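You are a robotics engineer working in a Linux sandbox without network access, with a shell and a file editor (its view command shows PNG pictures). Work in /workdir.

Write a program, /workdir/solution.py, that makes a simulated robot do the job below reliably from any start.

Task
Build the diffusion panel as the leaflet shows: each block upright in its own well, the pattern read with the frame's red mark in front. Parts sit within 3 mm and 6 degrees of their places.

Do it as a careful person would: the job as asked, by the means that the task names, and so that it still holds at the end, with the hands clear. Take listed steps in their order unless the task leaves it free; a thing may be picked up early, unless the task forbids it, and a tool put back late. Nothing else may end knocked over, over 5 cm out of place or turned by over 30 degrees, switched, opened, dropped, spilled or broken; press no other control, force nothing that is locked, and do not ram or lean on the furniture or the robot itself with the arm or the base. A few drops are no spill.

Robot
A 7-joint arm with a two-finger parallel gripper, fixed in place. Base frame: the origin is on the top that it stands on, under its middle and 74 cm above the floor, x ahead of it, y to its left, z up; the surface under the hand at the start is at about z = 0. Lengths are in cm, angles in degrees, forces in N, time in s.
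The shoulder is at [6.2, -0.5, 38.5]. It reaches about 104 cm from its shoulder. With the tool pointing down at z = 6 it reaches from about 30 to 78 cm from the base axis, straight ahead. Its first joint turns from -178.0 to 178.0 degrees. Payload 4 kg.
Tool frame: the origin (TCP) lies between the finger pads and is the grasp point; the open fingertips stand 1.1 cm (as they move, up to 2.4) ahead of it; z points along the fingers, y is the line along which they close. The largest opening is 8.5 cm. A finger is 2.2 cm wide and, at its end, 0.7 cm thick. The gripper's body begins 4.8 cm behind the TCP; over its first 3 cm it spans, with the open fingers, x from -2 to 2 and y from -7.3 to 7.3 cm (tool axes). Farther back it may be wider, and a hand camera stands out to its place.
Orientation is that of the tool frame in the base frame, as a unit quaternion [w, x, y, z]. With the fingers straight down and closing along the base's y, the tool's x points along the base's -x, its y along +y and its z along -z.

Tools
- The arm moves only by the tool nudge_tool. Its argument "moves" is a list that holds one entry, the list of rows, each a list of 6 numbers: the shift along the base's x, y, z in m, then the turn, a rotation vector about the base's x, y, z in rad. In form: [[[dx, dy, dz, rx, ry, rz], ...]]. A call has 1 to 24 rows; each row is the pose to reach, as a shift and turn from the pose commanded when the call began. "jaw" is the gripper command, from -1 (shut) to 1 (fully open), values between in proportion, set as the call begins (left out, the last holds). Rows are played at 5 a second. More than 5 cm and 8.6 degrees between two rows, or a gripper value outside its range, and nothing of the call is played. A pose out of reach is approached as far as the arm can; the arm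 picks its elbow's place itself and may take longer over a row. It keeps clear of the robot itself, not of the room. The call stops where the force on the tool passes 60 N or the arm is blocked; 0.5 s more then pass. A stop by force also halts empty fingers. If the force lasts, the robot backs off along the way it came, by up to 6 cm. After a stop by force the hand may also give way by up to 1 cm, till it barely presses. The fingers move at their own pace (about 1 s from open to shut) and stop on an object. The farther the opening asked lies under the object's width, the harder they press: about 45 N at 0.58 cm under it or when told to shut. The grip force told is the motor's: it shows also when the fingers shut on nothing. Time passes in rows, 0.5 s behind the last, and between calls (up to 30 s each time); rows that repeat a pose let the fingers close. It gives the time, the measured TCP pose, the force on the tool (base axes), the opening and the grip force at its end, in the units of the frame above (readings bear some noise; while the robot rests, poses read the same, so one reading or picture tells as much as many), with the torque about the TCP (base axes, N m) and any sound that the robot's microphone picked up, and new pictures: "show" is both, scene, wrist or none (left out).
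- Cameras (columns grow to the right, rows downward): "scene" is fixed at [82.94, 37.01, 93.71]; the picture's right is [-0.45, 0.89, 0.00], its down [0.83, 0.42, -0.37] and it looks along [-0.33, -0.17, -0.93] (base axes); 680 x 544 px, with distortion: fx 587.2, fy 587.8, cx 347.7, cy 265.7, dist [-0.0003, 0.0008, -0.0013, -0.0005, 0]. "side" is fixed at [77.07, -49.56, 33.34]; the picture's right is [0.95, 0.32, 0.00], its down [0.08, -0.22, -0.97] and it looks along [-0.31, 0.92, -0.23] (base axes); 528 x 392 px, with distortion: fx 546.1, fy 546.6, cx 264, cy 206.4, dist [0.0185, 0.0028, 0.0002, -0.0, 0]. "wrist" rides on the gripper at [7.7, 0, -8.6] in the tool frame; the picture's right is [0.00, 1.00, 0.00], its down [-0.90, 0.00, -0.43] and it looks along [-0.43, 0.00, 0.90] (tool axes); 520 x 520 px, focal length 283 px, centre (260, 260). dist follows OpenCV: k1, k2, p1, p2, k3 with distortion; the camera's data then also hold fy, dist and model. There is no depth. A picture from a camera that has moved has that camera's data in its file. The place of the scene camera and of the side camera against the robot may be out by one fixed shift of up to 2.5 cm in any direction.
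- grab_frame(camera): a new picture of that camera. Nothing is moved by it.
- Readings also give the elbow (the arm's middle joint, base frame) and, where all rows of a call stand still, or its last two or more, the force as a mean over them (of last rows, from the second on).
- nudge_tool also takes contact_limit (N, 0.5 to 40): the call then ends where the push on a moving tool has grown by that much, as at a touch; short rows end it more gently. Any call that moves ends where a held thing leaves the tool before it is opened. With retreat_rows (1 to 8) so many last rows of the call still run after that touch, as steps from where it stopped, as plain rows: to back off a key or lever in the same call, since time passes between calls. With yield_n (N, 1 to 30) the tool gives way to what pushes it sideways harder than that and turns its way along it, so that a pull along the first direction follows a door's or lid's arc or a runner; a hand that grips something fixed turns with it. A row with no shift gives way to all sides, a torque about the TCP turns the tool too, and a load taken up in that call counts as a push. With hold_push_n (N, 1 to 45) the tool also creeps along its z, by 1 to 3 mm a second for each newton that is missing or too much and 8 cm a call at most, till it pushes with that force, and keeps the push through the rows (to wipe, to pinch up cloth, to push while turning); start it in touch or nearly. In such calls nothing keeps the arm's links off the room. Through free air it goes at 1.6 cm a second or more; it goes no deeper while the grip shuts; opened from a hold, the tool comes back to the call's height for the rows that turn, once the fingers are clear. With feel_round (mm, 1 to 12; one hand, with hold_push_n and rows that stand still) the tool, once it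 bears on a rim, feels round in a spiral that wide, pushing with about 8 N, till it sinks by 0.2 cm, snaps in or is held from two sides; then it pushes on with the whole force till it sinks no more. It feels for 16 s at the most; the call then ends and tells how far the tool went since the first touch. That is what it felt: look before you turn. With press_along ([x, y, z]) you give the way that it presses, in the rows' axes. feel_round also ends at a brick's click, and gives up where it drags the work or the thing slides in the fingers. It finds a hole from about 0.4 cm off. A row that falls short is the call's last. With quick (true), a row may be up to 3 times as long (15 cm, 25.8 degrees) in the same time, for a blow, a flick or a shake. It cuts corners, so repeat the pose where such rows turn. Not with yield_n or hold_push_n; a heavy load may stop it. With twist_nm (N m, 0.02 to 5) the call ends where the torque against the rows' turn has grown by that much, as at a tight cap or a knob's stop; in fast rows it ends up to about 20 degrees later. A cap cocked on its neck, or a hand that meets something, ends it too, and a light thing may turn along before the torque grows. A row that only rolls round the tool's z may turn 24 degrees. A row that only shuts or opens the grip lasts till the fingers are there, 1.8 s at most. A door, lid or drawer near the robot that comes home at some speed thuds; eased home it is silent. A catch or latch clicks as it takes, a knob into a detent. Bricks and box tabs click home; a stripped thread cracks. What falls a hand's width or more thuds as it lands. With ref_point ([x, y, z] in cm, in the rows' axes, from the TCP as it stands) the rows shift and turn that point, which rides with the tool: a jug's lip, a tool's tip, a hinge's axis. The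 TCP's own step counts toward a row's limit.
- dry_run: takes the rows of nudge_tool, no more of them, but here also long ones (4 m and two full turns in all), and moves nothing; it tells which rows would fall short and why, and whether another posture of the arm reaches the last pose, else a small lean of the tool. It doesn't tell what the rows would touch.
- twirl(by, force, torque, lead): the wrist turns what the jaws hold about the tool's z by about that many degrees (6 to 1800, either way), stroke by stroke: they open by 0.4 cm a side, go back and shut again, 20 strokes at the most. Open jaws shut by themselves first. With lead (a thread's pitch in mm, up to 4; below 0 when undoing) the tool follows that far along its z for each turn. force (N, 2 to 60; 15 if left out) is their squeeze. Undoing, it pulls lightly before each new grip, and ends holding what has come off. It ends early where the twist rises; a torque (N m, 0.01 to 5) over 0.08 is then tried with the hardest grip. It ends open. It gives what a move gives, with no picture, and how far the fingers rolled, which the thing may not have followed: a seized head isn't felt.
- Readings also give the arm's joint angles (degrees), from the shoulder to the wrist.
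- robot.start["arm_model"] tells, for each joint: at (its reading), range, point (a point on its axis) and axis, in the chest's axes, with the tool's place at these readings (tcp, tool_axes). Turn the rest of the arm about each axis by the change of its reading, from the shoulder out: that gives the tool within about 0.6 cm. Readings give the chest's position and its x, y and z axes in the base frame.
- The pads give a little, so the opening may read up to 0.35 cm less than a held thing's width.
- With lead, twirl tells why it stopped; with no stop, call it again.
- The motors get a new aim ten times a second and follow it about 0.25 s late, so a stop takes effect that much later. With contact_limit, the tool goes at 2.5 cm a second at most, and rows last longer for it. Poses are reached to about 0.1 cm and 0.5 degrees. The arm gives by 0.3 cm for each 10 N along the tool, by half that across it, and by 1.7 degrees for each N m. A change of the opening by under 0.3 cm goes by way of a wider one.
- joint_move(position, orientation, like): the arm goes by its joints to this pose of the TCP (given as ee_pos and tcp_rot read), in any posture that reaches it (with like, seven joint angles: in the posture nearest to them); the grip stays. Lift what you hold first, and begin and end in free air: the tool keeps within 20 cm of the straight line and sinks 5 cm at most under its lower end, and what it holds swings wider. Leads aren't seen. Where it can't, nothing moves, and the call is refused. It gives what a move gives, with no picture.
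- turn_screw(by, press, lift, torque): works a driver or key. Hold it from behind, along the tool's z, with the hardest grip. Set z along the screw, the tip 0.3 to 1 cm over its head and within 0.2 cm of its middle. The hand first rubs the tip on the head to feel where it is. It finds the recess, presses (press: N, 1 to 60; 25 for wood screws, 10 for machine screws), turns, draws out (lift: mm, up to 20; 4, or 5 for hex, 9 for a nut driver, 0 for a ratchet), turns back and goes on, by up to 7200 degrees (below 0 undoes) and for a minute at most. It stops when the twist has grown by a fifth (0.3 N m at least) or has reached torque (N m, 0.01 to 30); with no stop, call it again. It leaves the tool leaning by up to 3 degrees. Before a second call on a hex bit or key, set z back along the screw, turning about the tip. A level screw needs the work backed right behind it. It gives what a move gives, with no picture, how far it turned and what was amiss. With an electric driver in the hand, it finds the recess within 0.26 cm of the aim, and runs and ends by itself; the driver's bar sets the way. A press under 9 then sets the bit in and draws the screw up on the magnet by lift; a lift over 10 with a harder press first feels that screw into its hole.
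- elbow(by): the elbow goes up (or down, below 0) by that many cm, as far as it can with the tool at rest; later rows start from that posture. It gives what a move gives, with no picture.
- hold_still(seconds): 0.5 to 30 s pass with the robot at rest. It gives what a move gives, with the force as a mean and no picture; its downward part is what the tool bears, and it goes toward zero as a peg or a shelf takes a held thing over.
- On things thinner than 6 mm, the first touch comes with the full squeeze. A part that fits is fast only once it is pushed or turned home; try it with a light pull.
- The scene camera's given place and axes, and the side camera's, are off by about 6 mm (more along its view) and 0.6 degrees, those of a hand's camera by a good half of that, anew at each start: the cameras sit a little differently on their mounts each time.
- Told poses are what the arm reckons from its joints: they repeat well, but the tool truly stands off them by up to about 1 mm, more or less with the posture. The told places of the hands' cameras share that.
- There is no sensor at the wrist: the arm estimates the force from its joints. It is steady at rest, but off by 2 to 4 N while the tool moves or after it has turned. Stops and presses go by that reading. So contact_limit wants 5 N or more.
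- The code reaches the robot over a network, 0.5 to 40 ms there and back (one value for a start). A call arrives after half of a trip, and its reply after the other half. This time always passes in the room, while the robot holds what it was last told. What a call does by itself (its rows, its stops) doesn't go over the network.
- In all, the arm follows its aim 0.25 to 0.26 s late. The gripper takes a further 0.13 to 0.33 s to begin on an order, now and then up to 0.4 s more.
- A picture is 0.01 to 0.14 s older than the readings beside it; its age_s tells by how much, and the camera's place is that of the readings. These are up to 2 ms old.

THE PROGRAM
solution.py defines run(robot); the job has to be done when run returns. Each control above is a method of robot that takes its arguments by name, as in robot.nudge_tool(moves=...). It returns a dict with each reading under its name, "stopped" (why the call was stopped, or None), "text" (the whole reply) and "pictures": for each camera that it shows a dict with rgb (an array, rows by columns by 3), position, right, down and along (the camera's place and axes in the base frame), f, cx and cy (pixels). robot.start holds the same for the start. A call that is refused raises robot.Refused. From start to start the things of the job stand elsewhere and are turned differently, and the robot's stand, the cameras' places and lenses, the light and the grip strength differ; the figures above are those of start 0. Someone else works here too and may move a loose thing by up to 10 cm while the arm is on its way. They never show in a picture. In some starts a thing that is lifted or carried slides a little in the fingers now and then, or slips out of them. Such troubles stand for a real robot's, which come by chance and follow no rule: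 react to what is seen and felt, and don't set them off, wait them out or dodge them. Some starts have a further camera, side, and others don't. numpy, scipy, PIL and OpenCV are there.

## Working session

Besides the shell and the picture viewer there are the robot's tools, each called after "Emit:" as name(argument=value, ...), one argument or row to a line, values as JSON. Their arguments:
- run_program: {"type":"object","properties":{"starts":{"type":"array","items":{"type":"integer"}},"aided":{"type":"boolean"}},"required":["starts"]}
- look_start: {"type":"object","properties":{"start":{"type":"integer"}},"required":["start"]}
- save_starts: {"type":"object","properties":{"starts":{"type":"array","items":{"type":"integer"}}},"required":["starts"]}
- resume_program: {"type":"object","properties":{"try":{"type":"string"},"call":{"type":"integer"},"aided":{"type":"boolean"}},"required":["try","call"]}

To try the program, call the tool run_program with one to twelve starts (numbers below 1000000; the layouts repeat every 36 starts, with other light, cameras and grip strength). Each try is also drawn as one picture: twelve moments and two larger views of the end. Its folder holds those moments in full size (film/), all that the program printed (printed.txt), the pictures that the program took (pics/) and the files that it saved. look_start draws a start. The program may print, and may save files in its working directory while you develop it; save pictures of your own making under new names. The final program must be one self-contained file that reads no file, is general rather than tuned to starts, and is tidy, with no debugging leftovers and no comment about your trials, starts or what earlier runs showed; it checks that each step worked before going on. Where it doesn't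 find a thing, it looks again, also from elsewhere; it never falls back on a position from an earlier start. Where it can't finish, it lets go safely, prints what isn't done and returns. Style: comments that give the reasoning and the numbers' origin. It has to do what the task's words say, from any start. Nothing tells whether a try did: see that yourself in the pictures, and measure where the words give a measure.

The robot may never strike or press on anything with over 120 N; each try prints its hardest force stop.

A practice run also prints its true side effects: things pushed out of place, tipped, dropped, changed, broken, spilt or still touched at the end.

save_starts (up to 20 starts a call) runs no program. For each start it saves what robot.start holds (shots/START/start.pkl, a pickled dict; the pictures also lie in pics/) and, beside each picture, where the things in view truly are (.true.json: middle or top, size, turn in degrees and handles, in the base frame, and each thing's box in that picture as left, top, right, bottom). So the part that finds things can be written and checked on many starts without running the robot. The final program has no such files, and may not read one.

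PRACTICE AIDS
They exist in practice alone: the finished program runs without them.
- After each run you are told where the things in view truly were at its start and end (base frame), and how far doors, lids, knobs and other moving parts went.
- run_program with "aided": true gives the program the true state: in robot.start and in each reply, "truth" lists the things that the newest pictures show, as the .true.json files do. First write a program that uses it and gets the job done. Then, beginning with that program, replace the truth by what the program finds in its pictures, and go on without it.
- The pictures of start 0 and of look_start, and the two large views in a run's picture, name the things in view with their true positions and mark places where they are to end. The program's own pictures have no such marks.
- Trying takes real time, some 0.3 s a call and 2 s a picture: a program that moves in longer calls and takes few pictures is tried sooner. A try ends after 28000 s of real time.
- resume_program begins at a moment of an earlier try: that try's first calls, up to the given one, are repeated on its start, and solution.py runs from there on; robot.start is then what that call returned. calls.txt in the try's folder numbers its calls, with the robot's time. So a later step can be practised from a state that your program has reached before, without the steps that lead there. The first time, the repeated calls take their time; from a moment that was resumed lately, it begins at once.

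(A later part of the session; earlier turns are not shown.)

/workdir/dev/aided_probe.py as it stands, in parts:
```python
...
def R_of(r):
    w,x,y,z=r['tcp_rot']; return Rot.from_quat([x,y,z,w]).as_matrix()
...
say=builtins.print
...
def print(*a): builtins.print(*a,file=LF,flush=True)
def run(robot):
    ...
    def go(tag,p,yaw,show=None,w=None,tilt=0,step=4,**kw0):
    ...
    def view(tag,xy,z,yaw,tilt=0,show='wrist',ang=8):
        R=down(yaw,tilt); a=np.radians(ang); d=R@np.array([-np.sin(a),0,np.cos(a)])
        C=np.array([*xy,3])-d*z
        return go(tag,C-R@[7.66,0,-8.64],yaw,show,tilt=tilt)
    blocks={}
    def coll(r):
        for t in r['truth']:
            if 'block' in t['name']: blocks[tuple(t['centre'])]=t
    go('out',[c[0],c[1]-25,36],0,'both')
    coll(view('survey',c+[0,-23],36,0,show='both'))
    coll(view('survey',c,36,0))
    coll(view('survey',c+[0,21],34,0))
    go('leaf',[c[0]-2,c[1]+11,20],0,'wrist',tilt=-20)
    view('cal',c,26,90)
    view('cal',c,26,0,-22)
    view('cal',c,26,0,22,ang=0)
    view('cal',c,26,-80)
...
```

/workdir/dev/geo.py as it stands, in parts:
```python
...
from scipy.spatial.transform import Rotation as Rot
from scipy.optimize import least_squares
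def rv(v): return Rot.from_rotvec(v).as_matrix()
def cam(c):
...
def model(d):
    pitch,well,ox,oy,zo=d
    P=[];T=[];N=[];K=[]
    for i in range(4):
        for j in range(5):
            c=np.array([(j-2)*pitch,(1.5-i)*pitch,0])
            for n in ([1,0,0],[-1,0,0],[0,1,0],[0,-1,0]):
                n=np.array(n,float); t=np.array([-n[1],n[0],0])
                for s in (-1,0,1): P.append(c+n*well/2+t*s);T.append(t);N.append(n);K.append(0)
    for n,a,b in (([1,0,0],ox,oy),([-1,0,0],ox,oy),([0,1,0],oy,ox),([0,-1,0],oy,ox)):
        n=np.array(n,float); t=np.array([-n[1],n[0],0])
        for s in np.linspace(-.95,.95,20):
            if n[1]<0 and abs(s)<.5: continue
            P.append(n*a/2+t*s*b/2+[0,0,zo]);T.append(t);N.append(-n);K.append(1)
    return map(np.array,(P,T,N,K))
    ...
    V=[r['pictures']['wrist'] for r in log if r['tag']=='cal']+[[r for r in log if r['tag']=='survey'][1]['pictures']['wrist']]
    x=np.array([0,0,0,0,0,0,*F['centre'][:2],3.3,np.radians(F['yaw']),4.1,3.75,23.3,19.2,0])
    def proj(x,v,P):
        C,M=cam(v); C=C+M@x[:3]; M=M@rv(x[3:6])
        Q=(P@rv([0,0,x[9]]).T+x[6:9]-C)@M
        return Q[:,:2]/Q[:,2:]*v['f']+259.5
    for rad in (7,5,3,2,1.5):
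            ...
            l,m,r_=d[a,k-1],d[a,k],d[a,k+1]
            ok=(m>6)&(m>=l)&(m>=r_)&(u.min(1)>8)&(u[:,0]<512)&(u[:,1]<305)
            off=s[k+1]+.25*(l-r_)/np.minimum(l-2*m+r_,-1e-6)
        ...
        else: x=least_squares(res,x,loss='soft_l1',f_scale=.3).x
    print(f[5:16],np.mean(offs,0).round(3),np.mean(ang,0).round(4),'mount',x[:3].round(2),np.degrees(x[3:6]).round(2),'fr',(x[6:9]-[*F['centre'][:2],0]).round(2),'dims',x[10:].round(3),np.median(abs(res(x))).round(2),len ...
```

```bash
cd /workdir; python3 - <<'E'
s=open('dev/geo.py').read()
s=s.replace("4.1,3.75,23.3,19.2,0])","3.75,0,0,0,0,0])")
s=s.replace("pitch,well,ox,oy,zo=d","pitch,well,ox,oy,zo=4.1,d[0],23.3,19.2,0")
s=s.replace("return Q[:,:2]/Q[:,2:]*v['f']+259.5","q=Q[:,:2]/Q[:,2:]; return q*(1+x[12]*(q*q).sum(1)[:,None])*v['f']*(1+x[11])*[1,1+x[15]]+259.5+x[13:15]")
s=s.replace("np.mean(offs,0).round(3),np.mean(ang,0).round(4),","").replace("import least_squares","import least_squares\nnp.set_printoptions(suppress=True,linewidth=200)")
s=s.replace("    x=np.array([0,0,0","    V+=[[r for r in log if r['tag']=='above'][0]['pictures']['wrist']]\n    x=np.array([0,0,0")
s=s.replace("(u[:,1]<305)","(u[:,1]<(305 if v is not V[-1] else 235))")
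s+='''    print('   per view',[np.median(abs(((proj(x,v,P[ok])-q)*n).sum(1))).round(2).item() for v,(ok,q,n) in zip(V,obs)], 'close-view well bias px',np.median((((proj(x,V[-1],P[obs[-1][0]])-obs[-1][1])*obs[-1][2]).sum(1))[K[obs[-1][0]]==0]).round(2), np.std(offs,0).round(3))
'''
open('dev/geo2.py','w').write(s)
E
python3 dev/geo2.py
```

```text
005_start0/ mount [-0.16 -0.17 -0.4 ] [-0.22 -0.44  1.18] fr [ 0.02 -0.    3.25] dims [ 3.706  0.003  0.002 -0.157  1.069 -0.002] 0.24 1503
   per view [0.26, 0.41, 0.32, 0.22, 0.12, 2.01] close-view well bias px nan [0.023 0.02  0.015]
005_start4/ mount [-0.15  0.12 -0.36] [-0.28 -0.16  0.44] fr [ 0.03 -0.02  3.4 ] dims [ 3.717  0.001 -0.    -0.789 -0.06   0.   ] 0.16 1562
   per view [0.15, 0.3, 0.12, 0.12, 0.18, 0.37] close-view well bias px -0.01 [0.019 0.023 0.018]
006_start1/ mount [0.07 0.12 0.1 ] [ 0.27 -0.02  0.61] fr [-0.03 -0.05  3.39] dims [ 3.719  0.001  0.003  0.08  -1.043  0.002] 0.12 1501
   per view [0.12, 0.15, 0.14, 0.1, 0.11, 0.05] close-view well bias px nan [0.019 0.019 0.016]
006_start12 mount [-0.   -0.23 -0.09] [-0.15  0.28 -0.24] fr [-0.05  0.01  3.37] dims [ 3.706  0.003  0.003 -0.096 -0.052 -0.   ] 0.12 1504
   per view [0.13, 0.12, 0.14, 0.1, 0.13, 0.44] close-view well bias px nan [0.02  0.021 0.018]
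006_start15 mount [-0.06  0.27  0.4 ] [ 0.28 -0.55 -0.05] fr [-0.01 -0.04  3.42] dims [ 3.685  0.006  0.007  0.38  -1.861  0.001] 0.15 1486
   per view [0.16, 0.18, 0.17, 0.11, 0.15, 0.91] close-view well bias px nan [0.02  0.019 0.015]
006_start17 mount [ 0.12 -0.   -0.04] [ 0.04 -0.18 -0.93] fr [-0.03  0.1   3.29] dims [ 3.718  0.002  0.001 -0.509 -0.646  0.001] 0.14 1496
   per view [0.17, 0.25, 0.2, 0.08, 0.11, nan] close-view well bias px nan [0.017 0.019 0.018]
006_start2/ mount [-0.17 -0.27 -0.48] [-0.02 -0.36  0.47] fr [-0.02 -0.05  3.31] dims [ 3.718  0.003 -0.003 -0.062  0.17   0.002] 0.12 1510
   per view [0.12, 0.23, 0.19, 0.06, 0.08, 1.39] close-view well bias px nan [0.02  0.023 0.015]
006_start21 mount [ 0.01 -0.14  0.21] [ 0.13 -0.14 -0.14] fr [0.04 0.01 3.42] dims [ 3.691  0.     0.002  0.201 -0.679  0.   ] 0.14 1486
   per view [0.12, 0.17, 0.16, 0.12, 0.12, 0.15] close-view well bias px nan [0.021 0.02  0.016]
006_start25 mount [ 0.25 -0.57 -0.59] [-0.18 -0.28  0.64] fr [-0.15 -0.18  3.29] dims [ 3.711 -0.    -0.    -0.001 -0.462  0.001] 0.13 1537
   per view [0.12, 0.27, 0.18, 0.08, 0.11, nan] close-view well bias px nan [0.026 0.02  0.016]
006_start3/ mount [-0.28 -0.09 -0.31] [-0.03  0.06 -0.29] fr [0.01 0.05 3.36] dims [ 3.706  0.008  0.002 -0.541 -0.12   0.001] 0.13 1503
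   per view [0.13, 0.15, 0.12, 0.13, 0.13, 0.1] close-view well bias px nan [0.018 0.018 0.017]
006_start35 mount [-0.34 -0.17 -0.05] [0.5  0.07 0.33] fr [0.07 0.02 3.38] dims [ 3.685  0.002  0.007 -0.133 -2.048  0.   ] 0.1 1486
   per view [0.07, 0.14, 0.12, 0.1, 0.08, 0.85] close-view well bias px nan [0.016 0.021 0.014]
006_start7/ mount [ 0.17  0.14 -0.84] [ 0.28  0.46 -0.25] fr [-0.01 -0.05  3.34] dims [ 3.684  0.005  0.007  0.188 -1.552  0.001] 0.15 1505
   per view [0.14, 0.16, 0.18, 0.1, 0.16, 0.15] close-view well bias px nan [0.015 0.018 0.016]
numpy/_core/fromnumeric.py:3860: RuntimeWarning: Mean of empty slice.
  return _methods._mean(a, axis=axis, dtype=dtype,
numpy/_core/_methods.py:144: RuntimeWarning: invalid value encountered in scalar divide
  ret = ret.dtype.type(ret / rcount)
```

```bash
cd /workdir; python3 - <<'E'
s=open('dev/aided_probe.py').read()
a=s.index("    go('out'")
s=s[:a]+'''    go('out',[55,0,36],0)
    def side(tag):
        g=robot.grab_frame(camera='side'); log[-1]['pictures'].update(g['pictures']); r=log[-1]
        say(tag,(r['ee_pos']-st['p']).round(2),np.degrees(Rot.from_matrix(R_of(r)@st['R'].T).as_rotvec()).round(1),r['joint angles'],r['elbow'],r['time_s'],r['stopped'])
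    go('a',[62,-5,16],108,'wrist',w=5); go('a',[62,-5,16],108,'wrist'); side('a')
    go('b',[62,-5,16],18,'wrist'); side('b')
    go('c',[50,27,12],108,'wrist'); side('c')
    go('c',[50,27,12],18,'wrist'); side('c')
    go('d',[60,27,22],108,'wrist',tilt=30); side('d')
    go('d',[60,27,22],108,'wrist',tilt=-60); side('d')
    go('d',[60,27,22],-70,'wrist',tilt=0); side('d')
    go('d',[60,27,22],-70,'wrist',tilt=-60); side('d')
    go('d',[60,27,22],-70,'wrist',tilt=30); side('d')
    go('d',[60,27,25],24,'wrist',tilt=30); side('d')
    go('d',[60,27,25],24,'wrist',tilt=60); side('d')
    go('d',[47,69,15],90,'wrist',tilt=25); side('far')
    go('d',[47,69,15],0,'wrist',tilt=35); side('far')
    say({k:v for k,v in robot.dry_run(moves=[[[0,0,.05,0,0,0],[.3,0,0,0,0,0]]]).items() if k!='truth'})
    say({k:v for k,v in robot.dry_run(moves=[[[0,0,.05,0,0,0]]]).items() if k!='truth'})
    pickle.dump(log,open('log.pkl','wb'))
'''
open('solution.py','w').write(s)
E
```

```text
(no output)
```

Emit:
run_program(
  starts=[0],
  aided=true,
)

```text
start 0: the program ran to its end; ended at 47 s after 32 calls; force stops 0; side effects: none; picture: runs/007_start0/film.png
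truly, at the start (base frame, cm): panel frame middle [46.8, 27.0, 2.2], turned 90.0 degrees; panel block middle [52.3, 2.0, 3.4], turned 86.0 degrees; panel block middle [45.3, -5.0, 5.4], turned 93.0 degrees; panel block middle [52.3, 45.0, 2.4], turned 91.0 degrees; panel block middle [44.8, 53.7, 4.4], turned 169.0 degrees; panel block middle [45.3, 9.0, 3.4], turned 87.0 degrees; panel block middle [38.3, 45.0, 4.4], turned 94.0 degrees; panel block middle [59.3, 45.0, 2.4], turned 92.0 degrees; panel block middle [52.3, 52.0, 3.4], turned 90.0 degrees; panel block middle [38.3, 2.0, 5.4], turned 88.0 degrees; panel block middle [59.3, 2.0, 2.4], turned 86.0 degrees; panel block middle [45.3, 59.0, 5.4], turned 93.0 degrees; panel block middle [51.0, -3.6, 4.4], turned 84.0 degrees; panel block middle [52.3, 59.0, 5.4], turned 89.0 degrees; panel block middle [57.9, 10.3, 2.4], turned 1.0 degrees; panel block middle [36.7, 8.5, 4.4], turned -45.0 degrees
truly, at the end (base frame, cm): panel frame middle [46.8, 27.0, 2.2], turned 90.0 degrees; panel block middle [52.3, 2.0, 3.4], turned 86.0 degrees; panel block middle [45.3, -5.0, 5.4], turned 93.0 degrees; panel block middle [52.3, 45.0, 2.4], turned 91.0 degrees; panel block middle [44.8, 53.7, 4.4], turned 169.0 degrees; panel block middle [45.3, 9.0, 3.4], turned 87.0 degrees; panel block middle [38.3, 45.0, 4.4], turned 94.0 degrees; panel block middle [59.3, 45.0, 2.4], turned 92.0 degrees; panel block middle [52.3, 52.0, 3.4], turned 90.0 degrees; panel block middle [38.3, 2.0, 5.4], turned 88.0 degrees; panel block middle [59.3, 2.0, 2.4], turned 86.0 degrees; panel block middle [45.3, 59.0, 5.4], turned 93.0 degrees; panel block middle [51.0, -3.6, 4.4], turned 84.0 degrees; panel block middle [52.3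, 59.0, 5.4], turned 89.0 degrees; panel block middle [57.9, 10.3, 2.4], turned 1.0 degrees; panel block middle [36.7, 8.5, 4.4], turned -45.0 degrees
a [ 0.01  0.02 -0.01] [ 0.1  0.1 -0. ] [-13.7, 49.9, -15.7, 79.1, 14.9, 53.1, 102.3] [37.01, -8.18, 65.68] 10.6 None
b [-0.01 -0.02 -0.06] [ 0.1 -0.1 -0.1] [-1.7, 48.4, 6.6, 80.1, -6.5, 51.8, 28.0] [37.51, -1.49, 66.4] 13.7 None
c [-0.03 -0.04 -0.04] [-0.3  0.4 -0. ] [23.1, 49.1, -13.8, 90.8, 15.6, 42.5, 64.0] [35.38, 11.91, 66.21] 16.9 None
c [ 0.02  0.01 -0.05] [ 0.1 -0.1 -0.1] [37.5, 47.8, 10.2, 92.0, -11.7, 41.0, -3.8] [31.12, 18.59, 66.61] 20.1 None
d [ 0.03 -0.01 -0.02] [0.  0.3 0.3] [-5.4, 57.8, -38.2, 67.4, 1.6, 62.0, 89.9] [41.21, -4.0, 61.29] 23.3 None
d [ 0.04  0.02 -0.01] [ 0.   0.1 -0.2] [50.1, 75.0, 4.8, 37.2, 45.6, 101.8, 55.8] [32.48, 30.78, 49.29] 26.4 None
d [ 0.02 -0.01 -0.03] [-18.1  77.5 148. ] [46.7, 85.8, 16.1, 8.2, 31.9, 118.4, 63.4] [35.2, 30.1, 41.41] 28.4 None
d [-0.03 -0.06  0.01] [ 39.1 -80.2 142.3] [21.6, 58.6, -6.0, 46.9, -0.5, 85.5, 77.5] [39.5, 12.69, 60.49] 30.8 None
d [-0.06 -0.05 -0.07] [-27.1 114.1 122.8] [47.1, 86.0, 19.7, 8.2, 29.1, 118.5, 63.3] [35.01, 30.4, 41.19] 33.2 None
d [-0.1  -0.03 -0.02] [-111.8  -35.1  123.1] [50.1, 38.6, 17.1, 123.6, 153.3, 35.1, -1.8] [23.3, 19.9, 71.29] 37.7 None
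d [-0.1  -0.05  0.06] [-153.8  -54.    48.3] [58.2, 65.3, 23.5, 129.5, 149.3, 85.5, -31.8] [26.71, 32.29, 55.79] 39.4 None
far [-0.05 -0.06  0.04] [ -13.4 -105.5  132.6] [33.3, 69.0, -37.8, 77.3, 152.2, 7.0, 71.6] [39.09, 20.9, 53.92] 43.8 None
far [-0.09 -0.16  0.08] [-129.5    6.2  116.7] [78.5, 96.3, -35.8, 2.1, 97.5, 82.3, 83.4] [15.0, 40.9, 34.2] 47.1 None
{'stopped': None, 'text': 'would fall short: row 2 (row 2: joint 4 at its end (1 is at the shoulder); short by 27.2 cm and 0.0 degrees; no clear posture reaches the last pose from here)', 'would fall short': 'row 2 (row 2: joint 4 at its end (1 is at the shoulder); short by 27.2 cm and 0.0 degrees; no clear posture reaches the last pose from here)', 'pictures': {}}
{'stopped': None, 'text': 'every row is in reach', 'every row is in reach': '', 'pictures': {}}
```

```bash
cd /workdir; cat > dev/z.py <<'E'
import pickle,cv2,numpy as np,json
from scipy.spatial.transform import Rotation as Rot
log=[r for r in pickle.load(open('runs/007_start0/log.pkl','rb'))[1:] if 'side' in r['pictures']]
def rect(r,ax,s=24,W=13,H=30):
    c=r['pictures']['side']; w,x,y,z=r['tcp_rot']; R=Rot.from_quat([x,y,z,w]).as_matrix()
    a,b=np.meshgrid(np.arange(-W*s,W*s)/s,np.arange(-H*s,4*s)/s)
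    P=r['ee_pos']+a[...,None]*R[:,ax]+b[...,None]*R[:,2]-c['position']
    z=P@c['along']; u=P@c['right']/z*c['f']+c['cx']-.5; v=P@c['down']/z*c['f']+c['cy']-.5
    im=cv2.remap((255*(c['rgb'][:,:,::-1]/255)**.6).astype('u1'),u.astype('f4'),v.astype('f4'),cv2.INTER_CUBIC)
    for k in range(-W+1,W,2):
        for m in range(-H,4,2): cv2.circle(im,((k+W)*s,(m+H)*s),1 if k and m%10 else 2,(0,0,255) if k and m%10 else (0,255,255),-1)
    return im
cv2.imwrite('dev/a.png',np.hstack([rect(log[0],1,30,13,22),rect(log[1],0,30,13,22)]))
cv2.imwrite('dev/b.png',np.hstack([log[k]['pictures']['side']['rgb'][:,:,::-1] for k in (2,3,4)]))
E
python3 dev/z.py
```

```text
(no output)
```

View /workdir/dev/a.png

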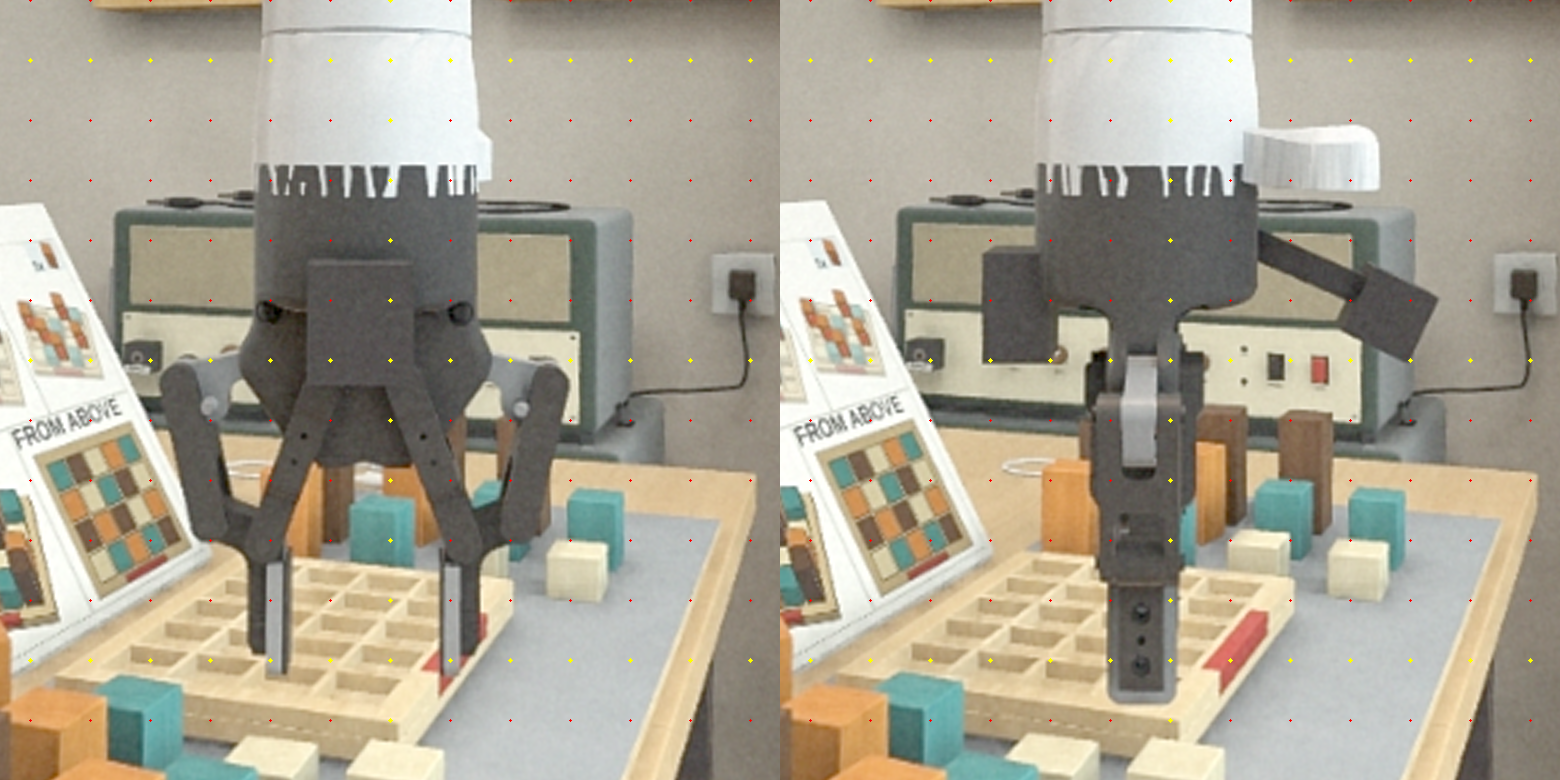

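View /workdir/dev/b.png

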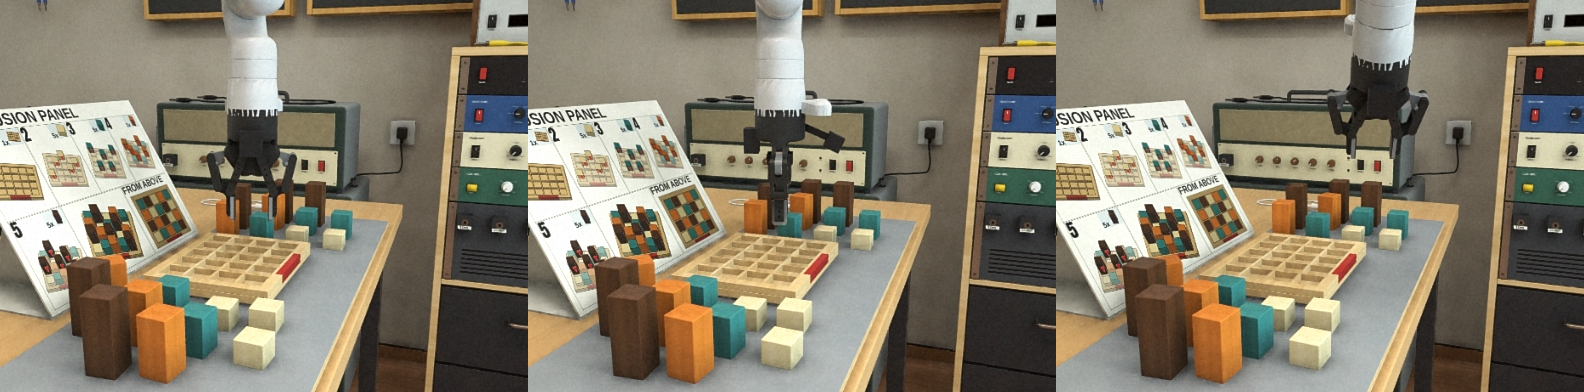

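```bash
cd /workdir; cat > dev/col.py <<'E'
import pickle,cv2,numpy as np,glob
from scipy.spatial.transform import Rotation as Rot
rng=np.random.default_rng(0)
tiles=[]
cols={3:(0,200,200),5:(160,160,0),7:(0,120,255),9:(30,50,110),'f':(255,0,255),'m':(128,128,128)}
for f in sorted(glob.glob('runs/00[56]_start*/log.pkl')):
    log=pickle.load(open(f,'rb')); T=np.full((330,500,3),255,'u1'); mats=[]
    for r in log[1:70]:
        if r['tag'] not in('survey','cal','hover','leave'): continue
        c=r['pictures']['wrist']; im=cv2.GaussianBlur(c['rgb'].astype('f4'),(0,0),.8)
        M=np.stack([c['right'],c['down'],c['along']],1)
        L=np.log(im+4); a=L[...,0]-L[...,1]; b=L[...,1]-L[...,2]
        g=(abs(a)<.15)&(abs(b)<.15)&(im.mean(2)>80)&(im.mean(2)<190)
        wb=np.array([np.median(a[g]),np.median(b[g])]); mats.append([*wb,np.median(im[g][:,1])])
        lab=np.zeros((520,520),'u1')
        for t in sorted(r['truth'],key=lambda t:-np.linalg.norm(t['centre'][:2]-c['position'][:2])-1000*('frame' in t['name'])):
            P=np.array([[x,y,z] for x in(-.5,.5) for y in(-.5,.5) for z in(-.5,.5)])*np.maximum(np.array(t['size'])-1.3,.1)
            Q=(Rot.from_euler('z',t['yaw'],degrees=True).apply(P)+t['centre']-c['position'])@M
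            if Q[:,2].min()<2 or np.linalg.norm(t['centre'][:2]-c['position'][:2])>14: continue
            u=(Q[:,:2]/Q[:,2:]*c['f']+260).astype('i4')
            cv2.fillConvexPoly(lab,cv2.convexHull(u),1 if 'frame' in t['name'] else int(t['size'][2]))
        lab[285:]=0
        for k,n in((1,'f'),(3,3),(5,5),(7,7),(9,9)):
            idx=np.flatnonzero(lab==k)
            if len(idx):
                for i in rng.choice(idx,120):
                    x=int(150+(a.flat[i]-wb[0])*330); y=int(280-(b.flat[i]-wb[1])*170)
                    if k==5: x=int(150+(a.flat[i]-wb[0])*90)
                    if 0<=x<500 and 0<=y<330: T[y,x]=cols[n]
    for x in np.arange(0,1.1,.2): cv2.line(T,(int(150+x*330),275),(int(150+x*330),285),(0,0,0))
    for y in np.arange(0,1.7,.2): cv2.line(T,(145,int(280-y*170)),(155,int(280-y*170)),(0,0,0))
    cv2.putText(T,f[9:16],(5,20),0,.6,0); cv2.rectangle(T,(0,0),(499,329),(0,0,0)); tiles.append(T)
    print(f,np.mean(mats,0).round(3),np.std(mats,0).round(3))
cv2.imwrite('dev/a.png',np.vstack([np.hstack(tiles[i:i+4]) for i in(0,4,8)]))
E
python3 dev/col.py
```

```text
runs/005_start0/log.pkl [-3.10000e-02 -1.00000e-03  1.47692e+02] [4.0000e-03 4.0000e-03 1.1925e+01]
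runs/005_start4/log.pkl [4.700e-02 4.300e-02 1.318e+02] [3.000e-03 3.000e-03 7.926e+00]
runs/006_start1/log.pkl [-4.0000e-03  1.0000e-03  1.2928e+02] [7.000e-03 7.000e-03 9.343e+00]
runs/006_start12/log.pkl [7.00000e-02 8.20000e-02 1.23537e+02] [7.0000e-03 7.0000e-03 1.0464e+01]
runs/006_start15/log.pkl [1.70000e-02 1.30000e-02 1.36605e+02] [4.0000e-03 5.0000e-03 1.0599e+01]
runs/006_start17/log.pkl [4.70000e-02 4.00000e-02 1.42023e+02] [4.0000e-03 4.0000e-03 1.1671e+01]
runs/006_start2/log.pkl [1.00000e-02 6.10000e-02 1.22189e+02] [6.000e-03 7.000e-03 6.643e+00]
runs/006_start21/log.pkl [-8.00000e-03  2.00000e-02  1.59197e+02] [5.0000e-03 3.0000e-03 1.0394e+01]
runs/006_start25/log.pkl [5.00000e-02 4.20000e-02 1.31849e+02] [4.0000e-03 5.0000e-03 1.0192e+01]
runs/006_start3/log.pkl [-1.00000e-03  1.90000e-02  1.30722e+02] [5.000e-03 5.000e-03 9.134e+00]
runs/006_start35/log.pkl [5.60000e-02 1.15000e-01 1.59351e+02] [0.007 0.006 5.724]
runs/006_start7/log.pkl [-1.3000e-02 -4.0000e-03  1.4861e+02] [5.0000e-03 4.0000e-03 1.1739e+01]
```

View /workdir/dev/a.png

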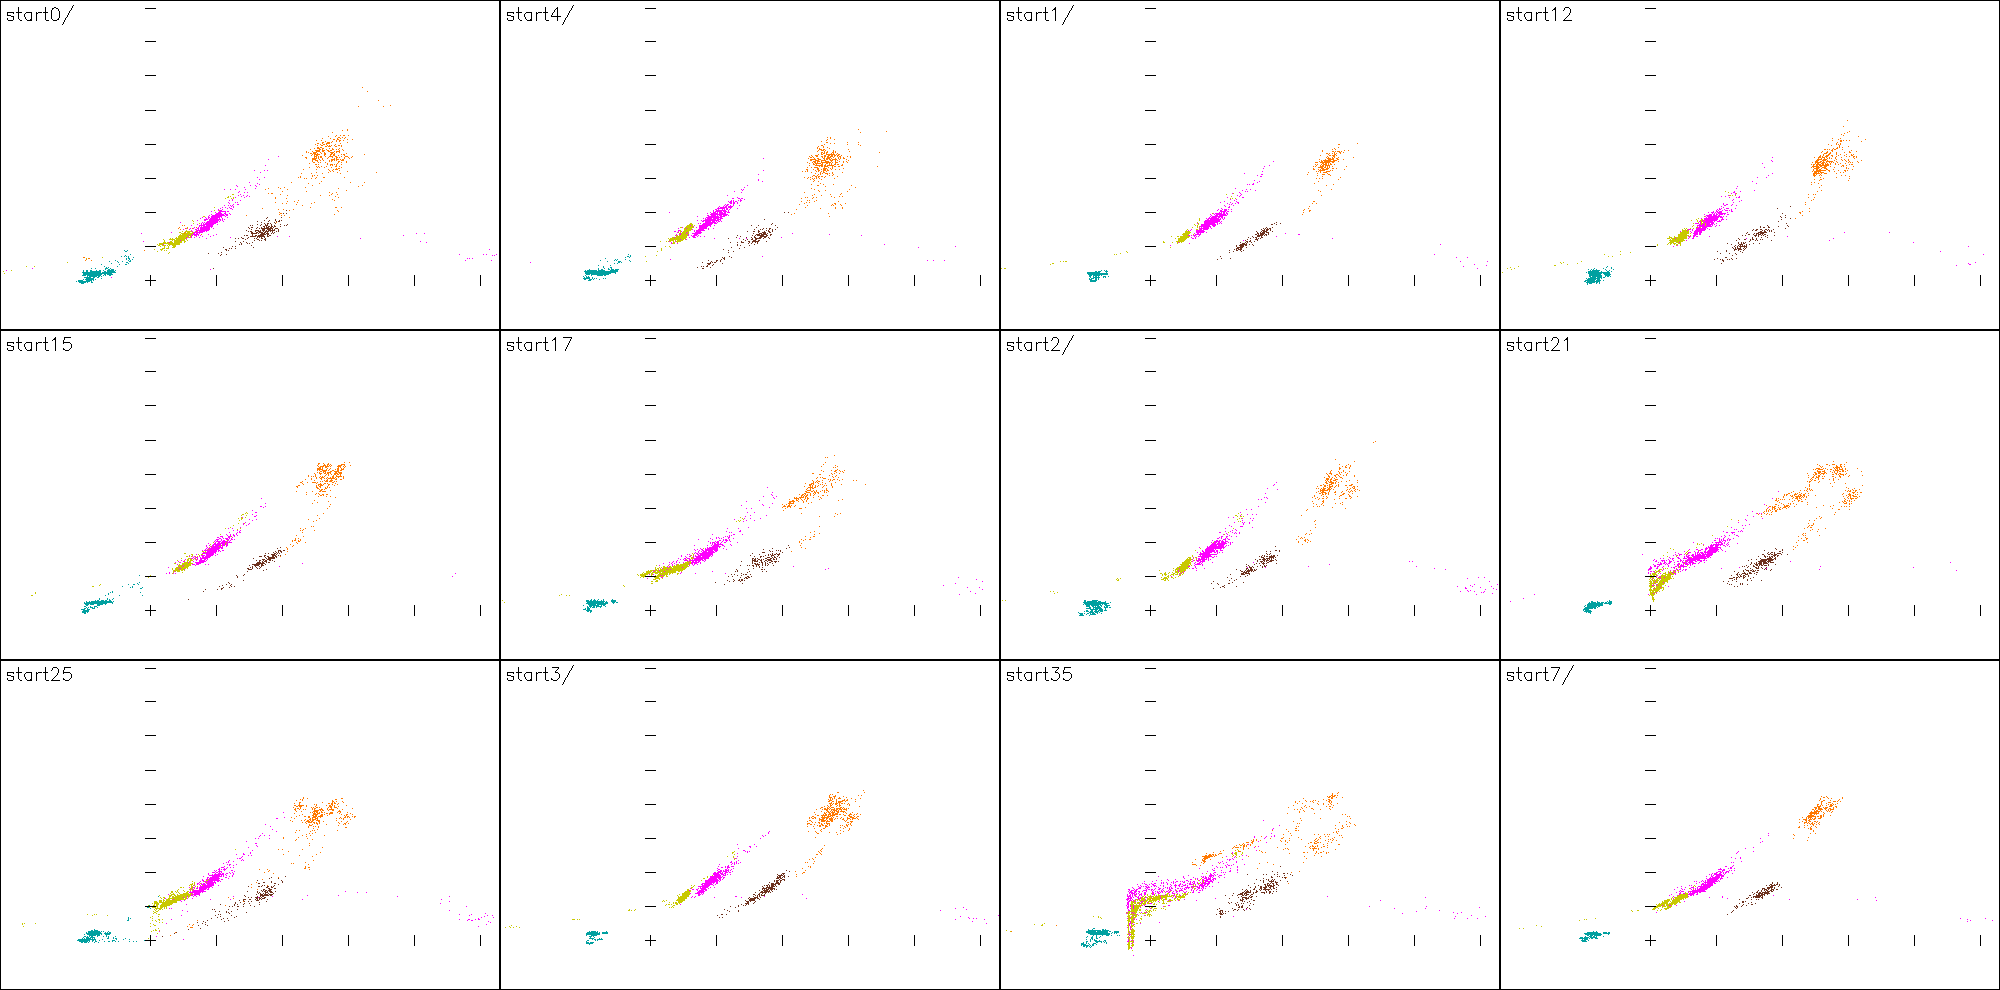

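```bash
cd /workdir; cat > dev/z.py <<'E'
import pickle,cv2,numpy as np,json
log=pickle.load(open(f'runs/006_start35/log.pkl','rb'))
def g(tag,k): return [r for r in log if r['tag']==tag][k]['pictures']['wrist']['rgb'][:,:,::-1]
ims=[g('survey',0),g('leaf',0),g('cal',0),g('above',1),g('above',7),g('end',0)]
cv2.imwrite('dev/a.png',np.vstack([np.hstack(ims[:3]),np.hstack(ims[3:])]))
for s in range(36):
    d=pickle.load(open(f'shots/{s}/start.pkl','rb'))['pictures']
    print(s,[round(float((d[c]['rgb'].max(2)>=253).mean()),2) for c in('scene','wrist')],end='; ')
E
python3 dev/z.py
```

```text
0 [0.0, 0.0]; 1 [0.0, 0.0]; 2 [0.03, 0.0]; 3 [0.06, 0.0]; 4 [0.0, 0.0]; 5 [0.0, 0.0]; 6 [0.0, 0.0]; 7 [0.03, 0.0]; 8 [0.0, 0.0]; 9 [0.01, 0.1]; 10 [0.0, 0.03]; 11 [0.05, 0.0]; 12 [0.0, 0.0]; 13 [0.0, 0.06]; 14 [0.0, 0.0]; 15 [0.0, 0.01]; 16 [0.0, 0.0]; 17 [0.16, 0.0]; 18 [0.0, 0.11]; 19 [0.0, 0.0]; 20 [0.0, 0.01]; 21 [0.0, 0.13]; 22 [0.01, 0.01]; 23 [0.0, 0.0]; 24 [0.0, 0.0]; 25 [0.01, 0.0]; 26 [0.1, 0.0]; 27 [0.0, 0.0]; 28 [0.0, 0.0]; 29 [0.0, 0.0]; 30 [0.0, 0.34]; 31 [0.0, 0.0]; 32 [0.0, 0.0]; 33 [0.0, 0.0]; 34 [0.03, 0.0]; 35 [0.08, 0.21]; 
```

View /workdir/dev/a.png

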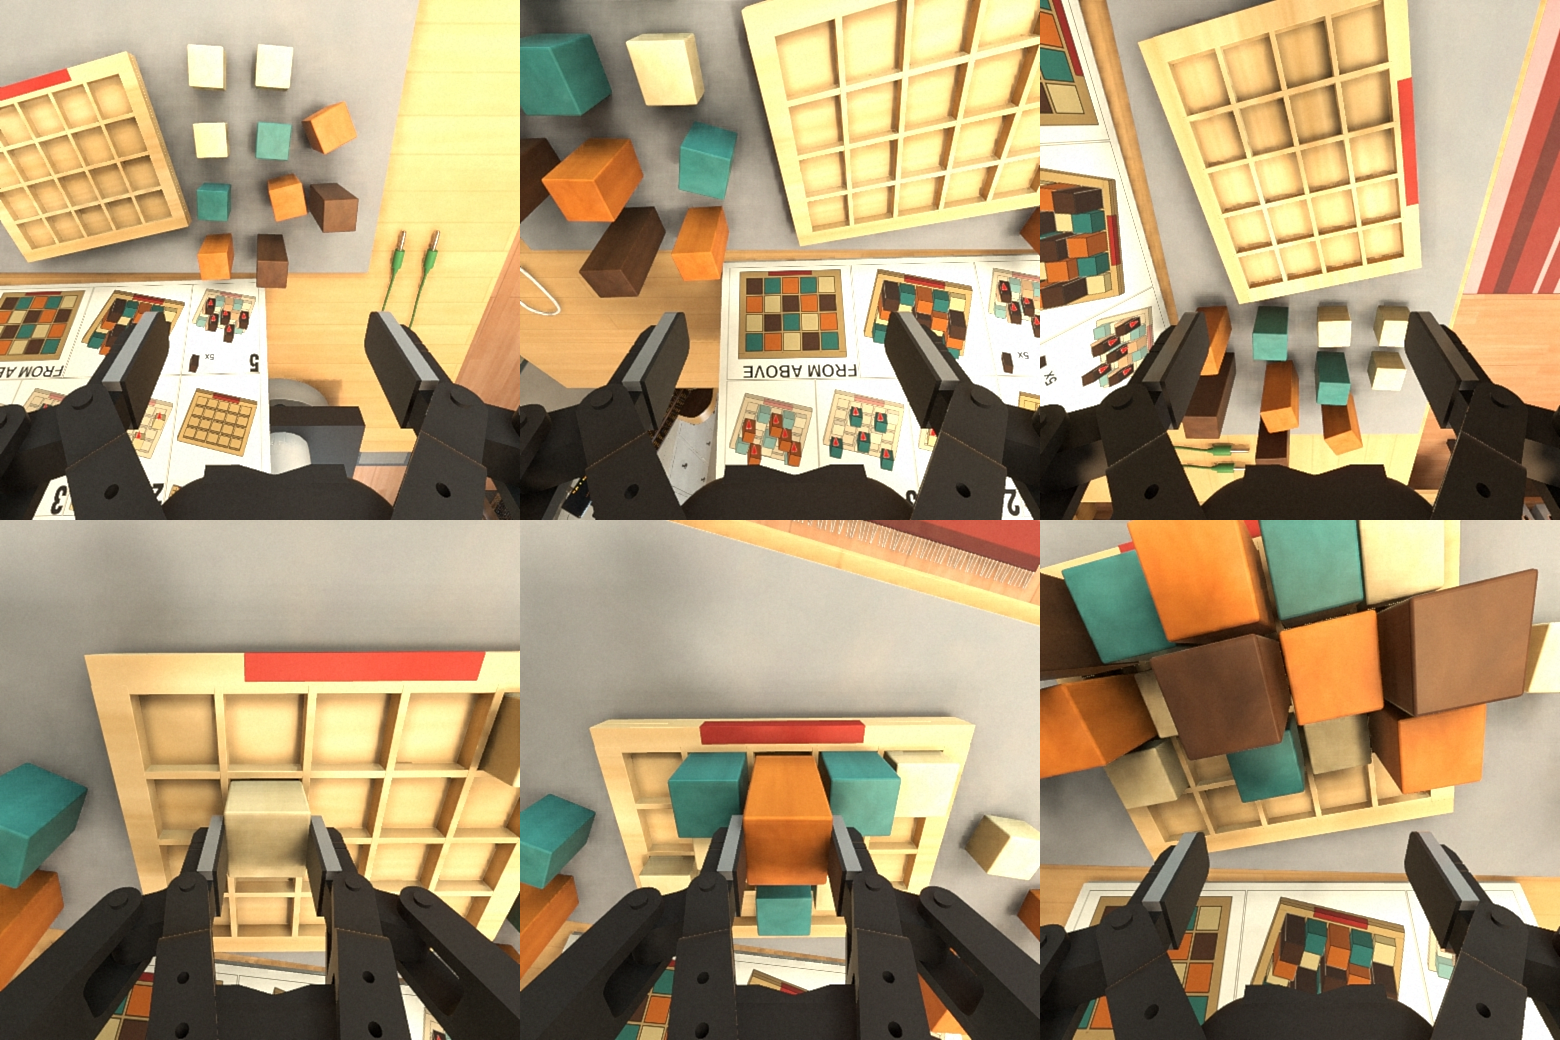

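```bash
cd /workdir; grep -v -E "^(ee_pos|tcp_rot|force|moment|width|gripper_f|joint|elbow|chest|mean)" runs/006_start35/log.txt | tail -9 | cut -c1-200; python3 - <<'E'
import pickle
log=pickle.load(open(f'runs/006_start35/log.pkl','rb'))
for r in log[-8:]: print(r['tag'],r['ee_pos'],r['stopped'],[(k,v) for k,v in r.items() if 'reach' in k or 'short' in k or 'row' in k])
log=pickle.load(open(f'runs/007_start0/log.pkl','rb'))
print(log[10]['text'][-520:])
E
```

```text
open [52.56 18.63 12.02] 13 err [0.05 0.03 0.14] [-0.01  0.11 -0.14] 243.7 [-0.5, -0.3, 0.6] 4.61 0.1 
leave [52.56 18.63 17.  ] 13 err [-0.01 -0.01 -0.03] [-0.01  0.11 -0.14] 244.9 [1.0, -0.8, 0.2] 4.61 0.0 
hover [54.2 57.7 15. ] -11 err [-0.13 -2.48  0.09] [0.35 0.08 1.6 ] 248.6 [1.4, 0.7, -0.6] 5.2 0.1 
close [54.2 57.7 13.1] -11 err [-0.19 -2.47  0.06] [0.35 0.08 1.6 ] 249.7 [1.0, -0.3, 0.2] 5.2 0.1 
down [54.2  57.7  10.72] -11 err [-0.08 -1.96  0.96] [ 1.36 -0.25  1.82] 250.9 [-0.3, 1.5, 9.2] 5.36 2.8 
grip [54.2  57.7  10.72] -11 err [-0.06 -2.35  0.78] [ 0.22 -0.14  1.36] 256.5 [0.1, -1.4, 8.6] 1.89 28.5 
lift [54.2  57.7  22.42] -11 err [-0.3  -2.58 -3.88] [ 0.3  -0.49  1.24] 258.8 [1.7, 0.2, 0.1] 0.0 29.9 
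lost [54.2  57.7  32.42] -11 err [ -0.41  -2.69 -11.68] [ 0.74 -0.65  1.36] 260.2 [-0.6, 0.3, -1.6] 7.92 0.0 
end [45.22 26.2  24.07] 0 err [ -0.48  -2.73 -11.65] [ 0.8  -0.34  1.26] 263.7 [-0.3, 0.6, -0.5] 8.51 0.1 
leave [52.55, 18.62, 16.97] None []
hover [54.07, 55.22, 15.09] None [('out of reach, approached as far as the arm can', 'row 10 (row 10: joint 4 at its end (1 is at the shoulder); short by 2.4 cm and 1.0 degrees)')]
close [54.01, 55.23, 13.16] None []
down [54.12, 55.74, 11.68] None []
grip [54.14, 55.35, 11.5] None []
lift [53.9, 55.12, 18.54] None [('out of reach, approached as far as the arm can', 'row 3 (row 3: joint 4 at its end (1 is at the shoulder); short by 3.9 cm and 0.0 degrees)')]
lost [53.79, 55.01, 20.74] None [('out of reach, approached as far as the arm can', 'row 1 (row 1: joint 4 at its end (1 is at the shoulder); short by 1.2 cm and 0.0 degrees)')]
end [44.74, 23.47, 12.42] None []
time_s: 28.4
ee_pos: [60.02, 26.99, 21.97]
tcp_rot: [0.351, 0.588, 0.658, -0.314]
force: [1.9, 0.6, 0.4]
mean force: [1.38, 1.14, 0.19]
moment: [0.04, 0.38, -0.33]
width: 5.03
gripper_force: 0.1
joint angles: [46.7, 85.8, 16.1, 8.2, 31.9, 118.4, 63.4]
elbow: [35.2, 30.1, 41.41]
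joints allow a turn about the tool's z of: [240.0, -110.0]
chest position: [-0.0, 0.01, 38.47]
chest axes: [[1.0, 0.0, 0.0], [0.0, 1.0, 0.0], [0.0, 0.0, 1.0]]
```

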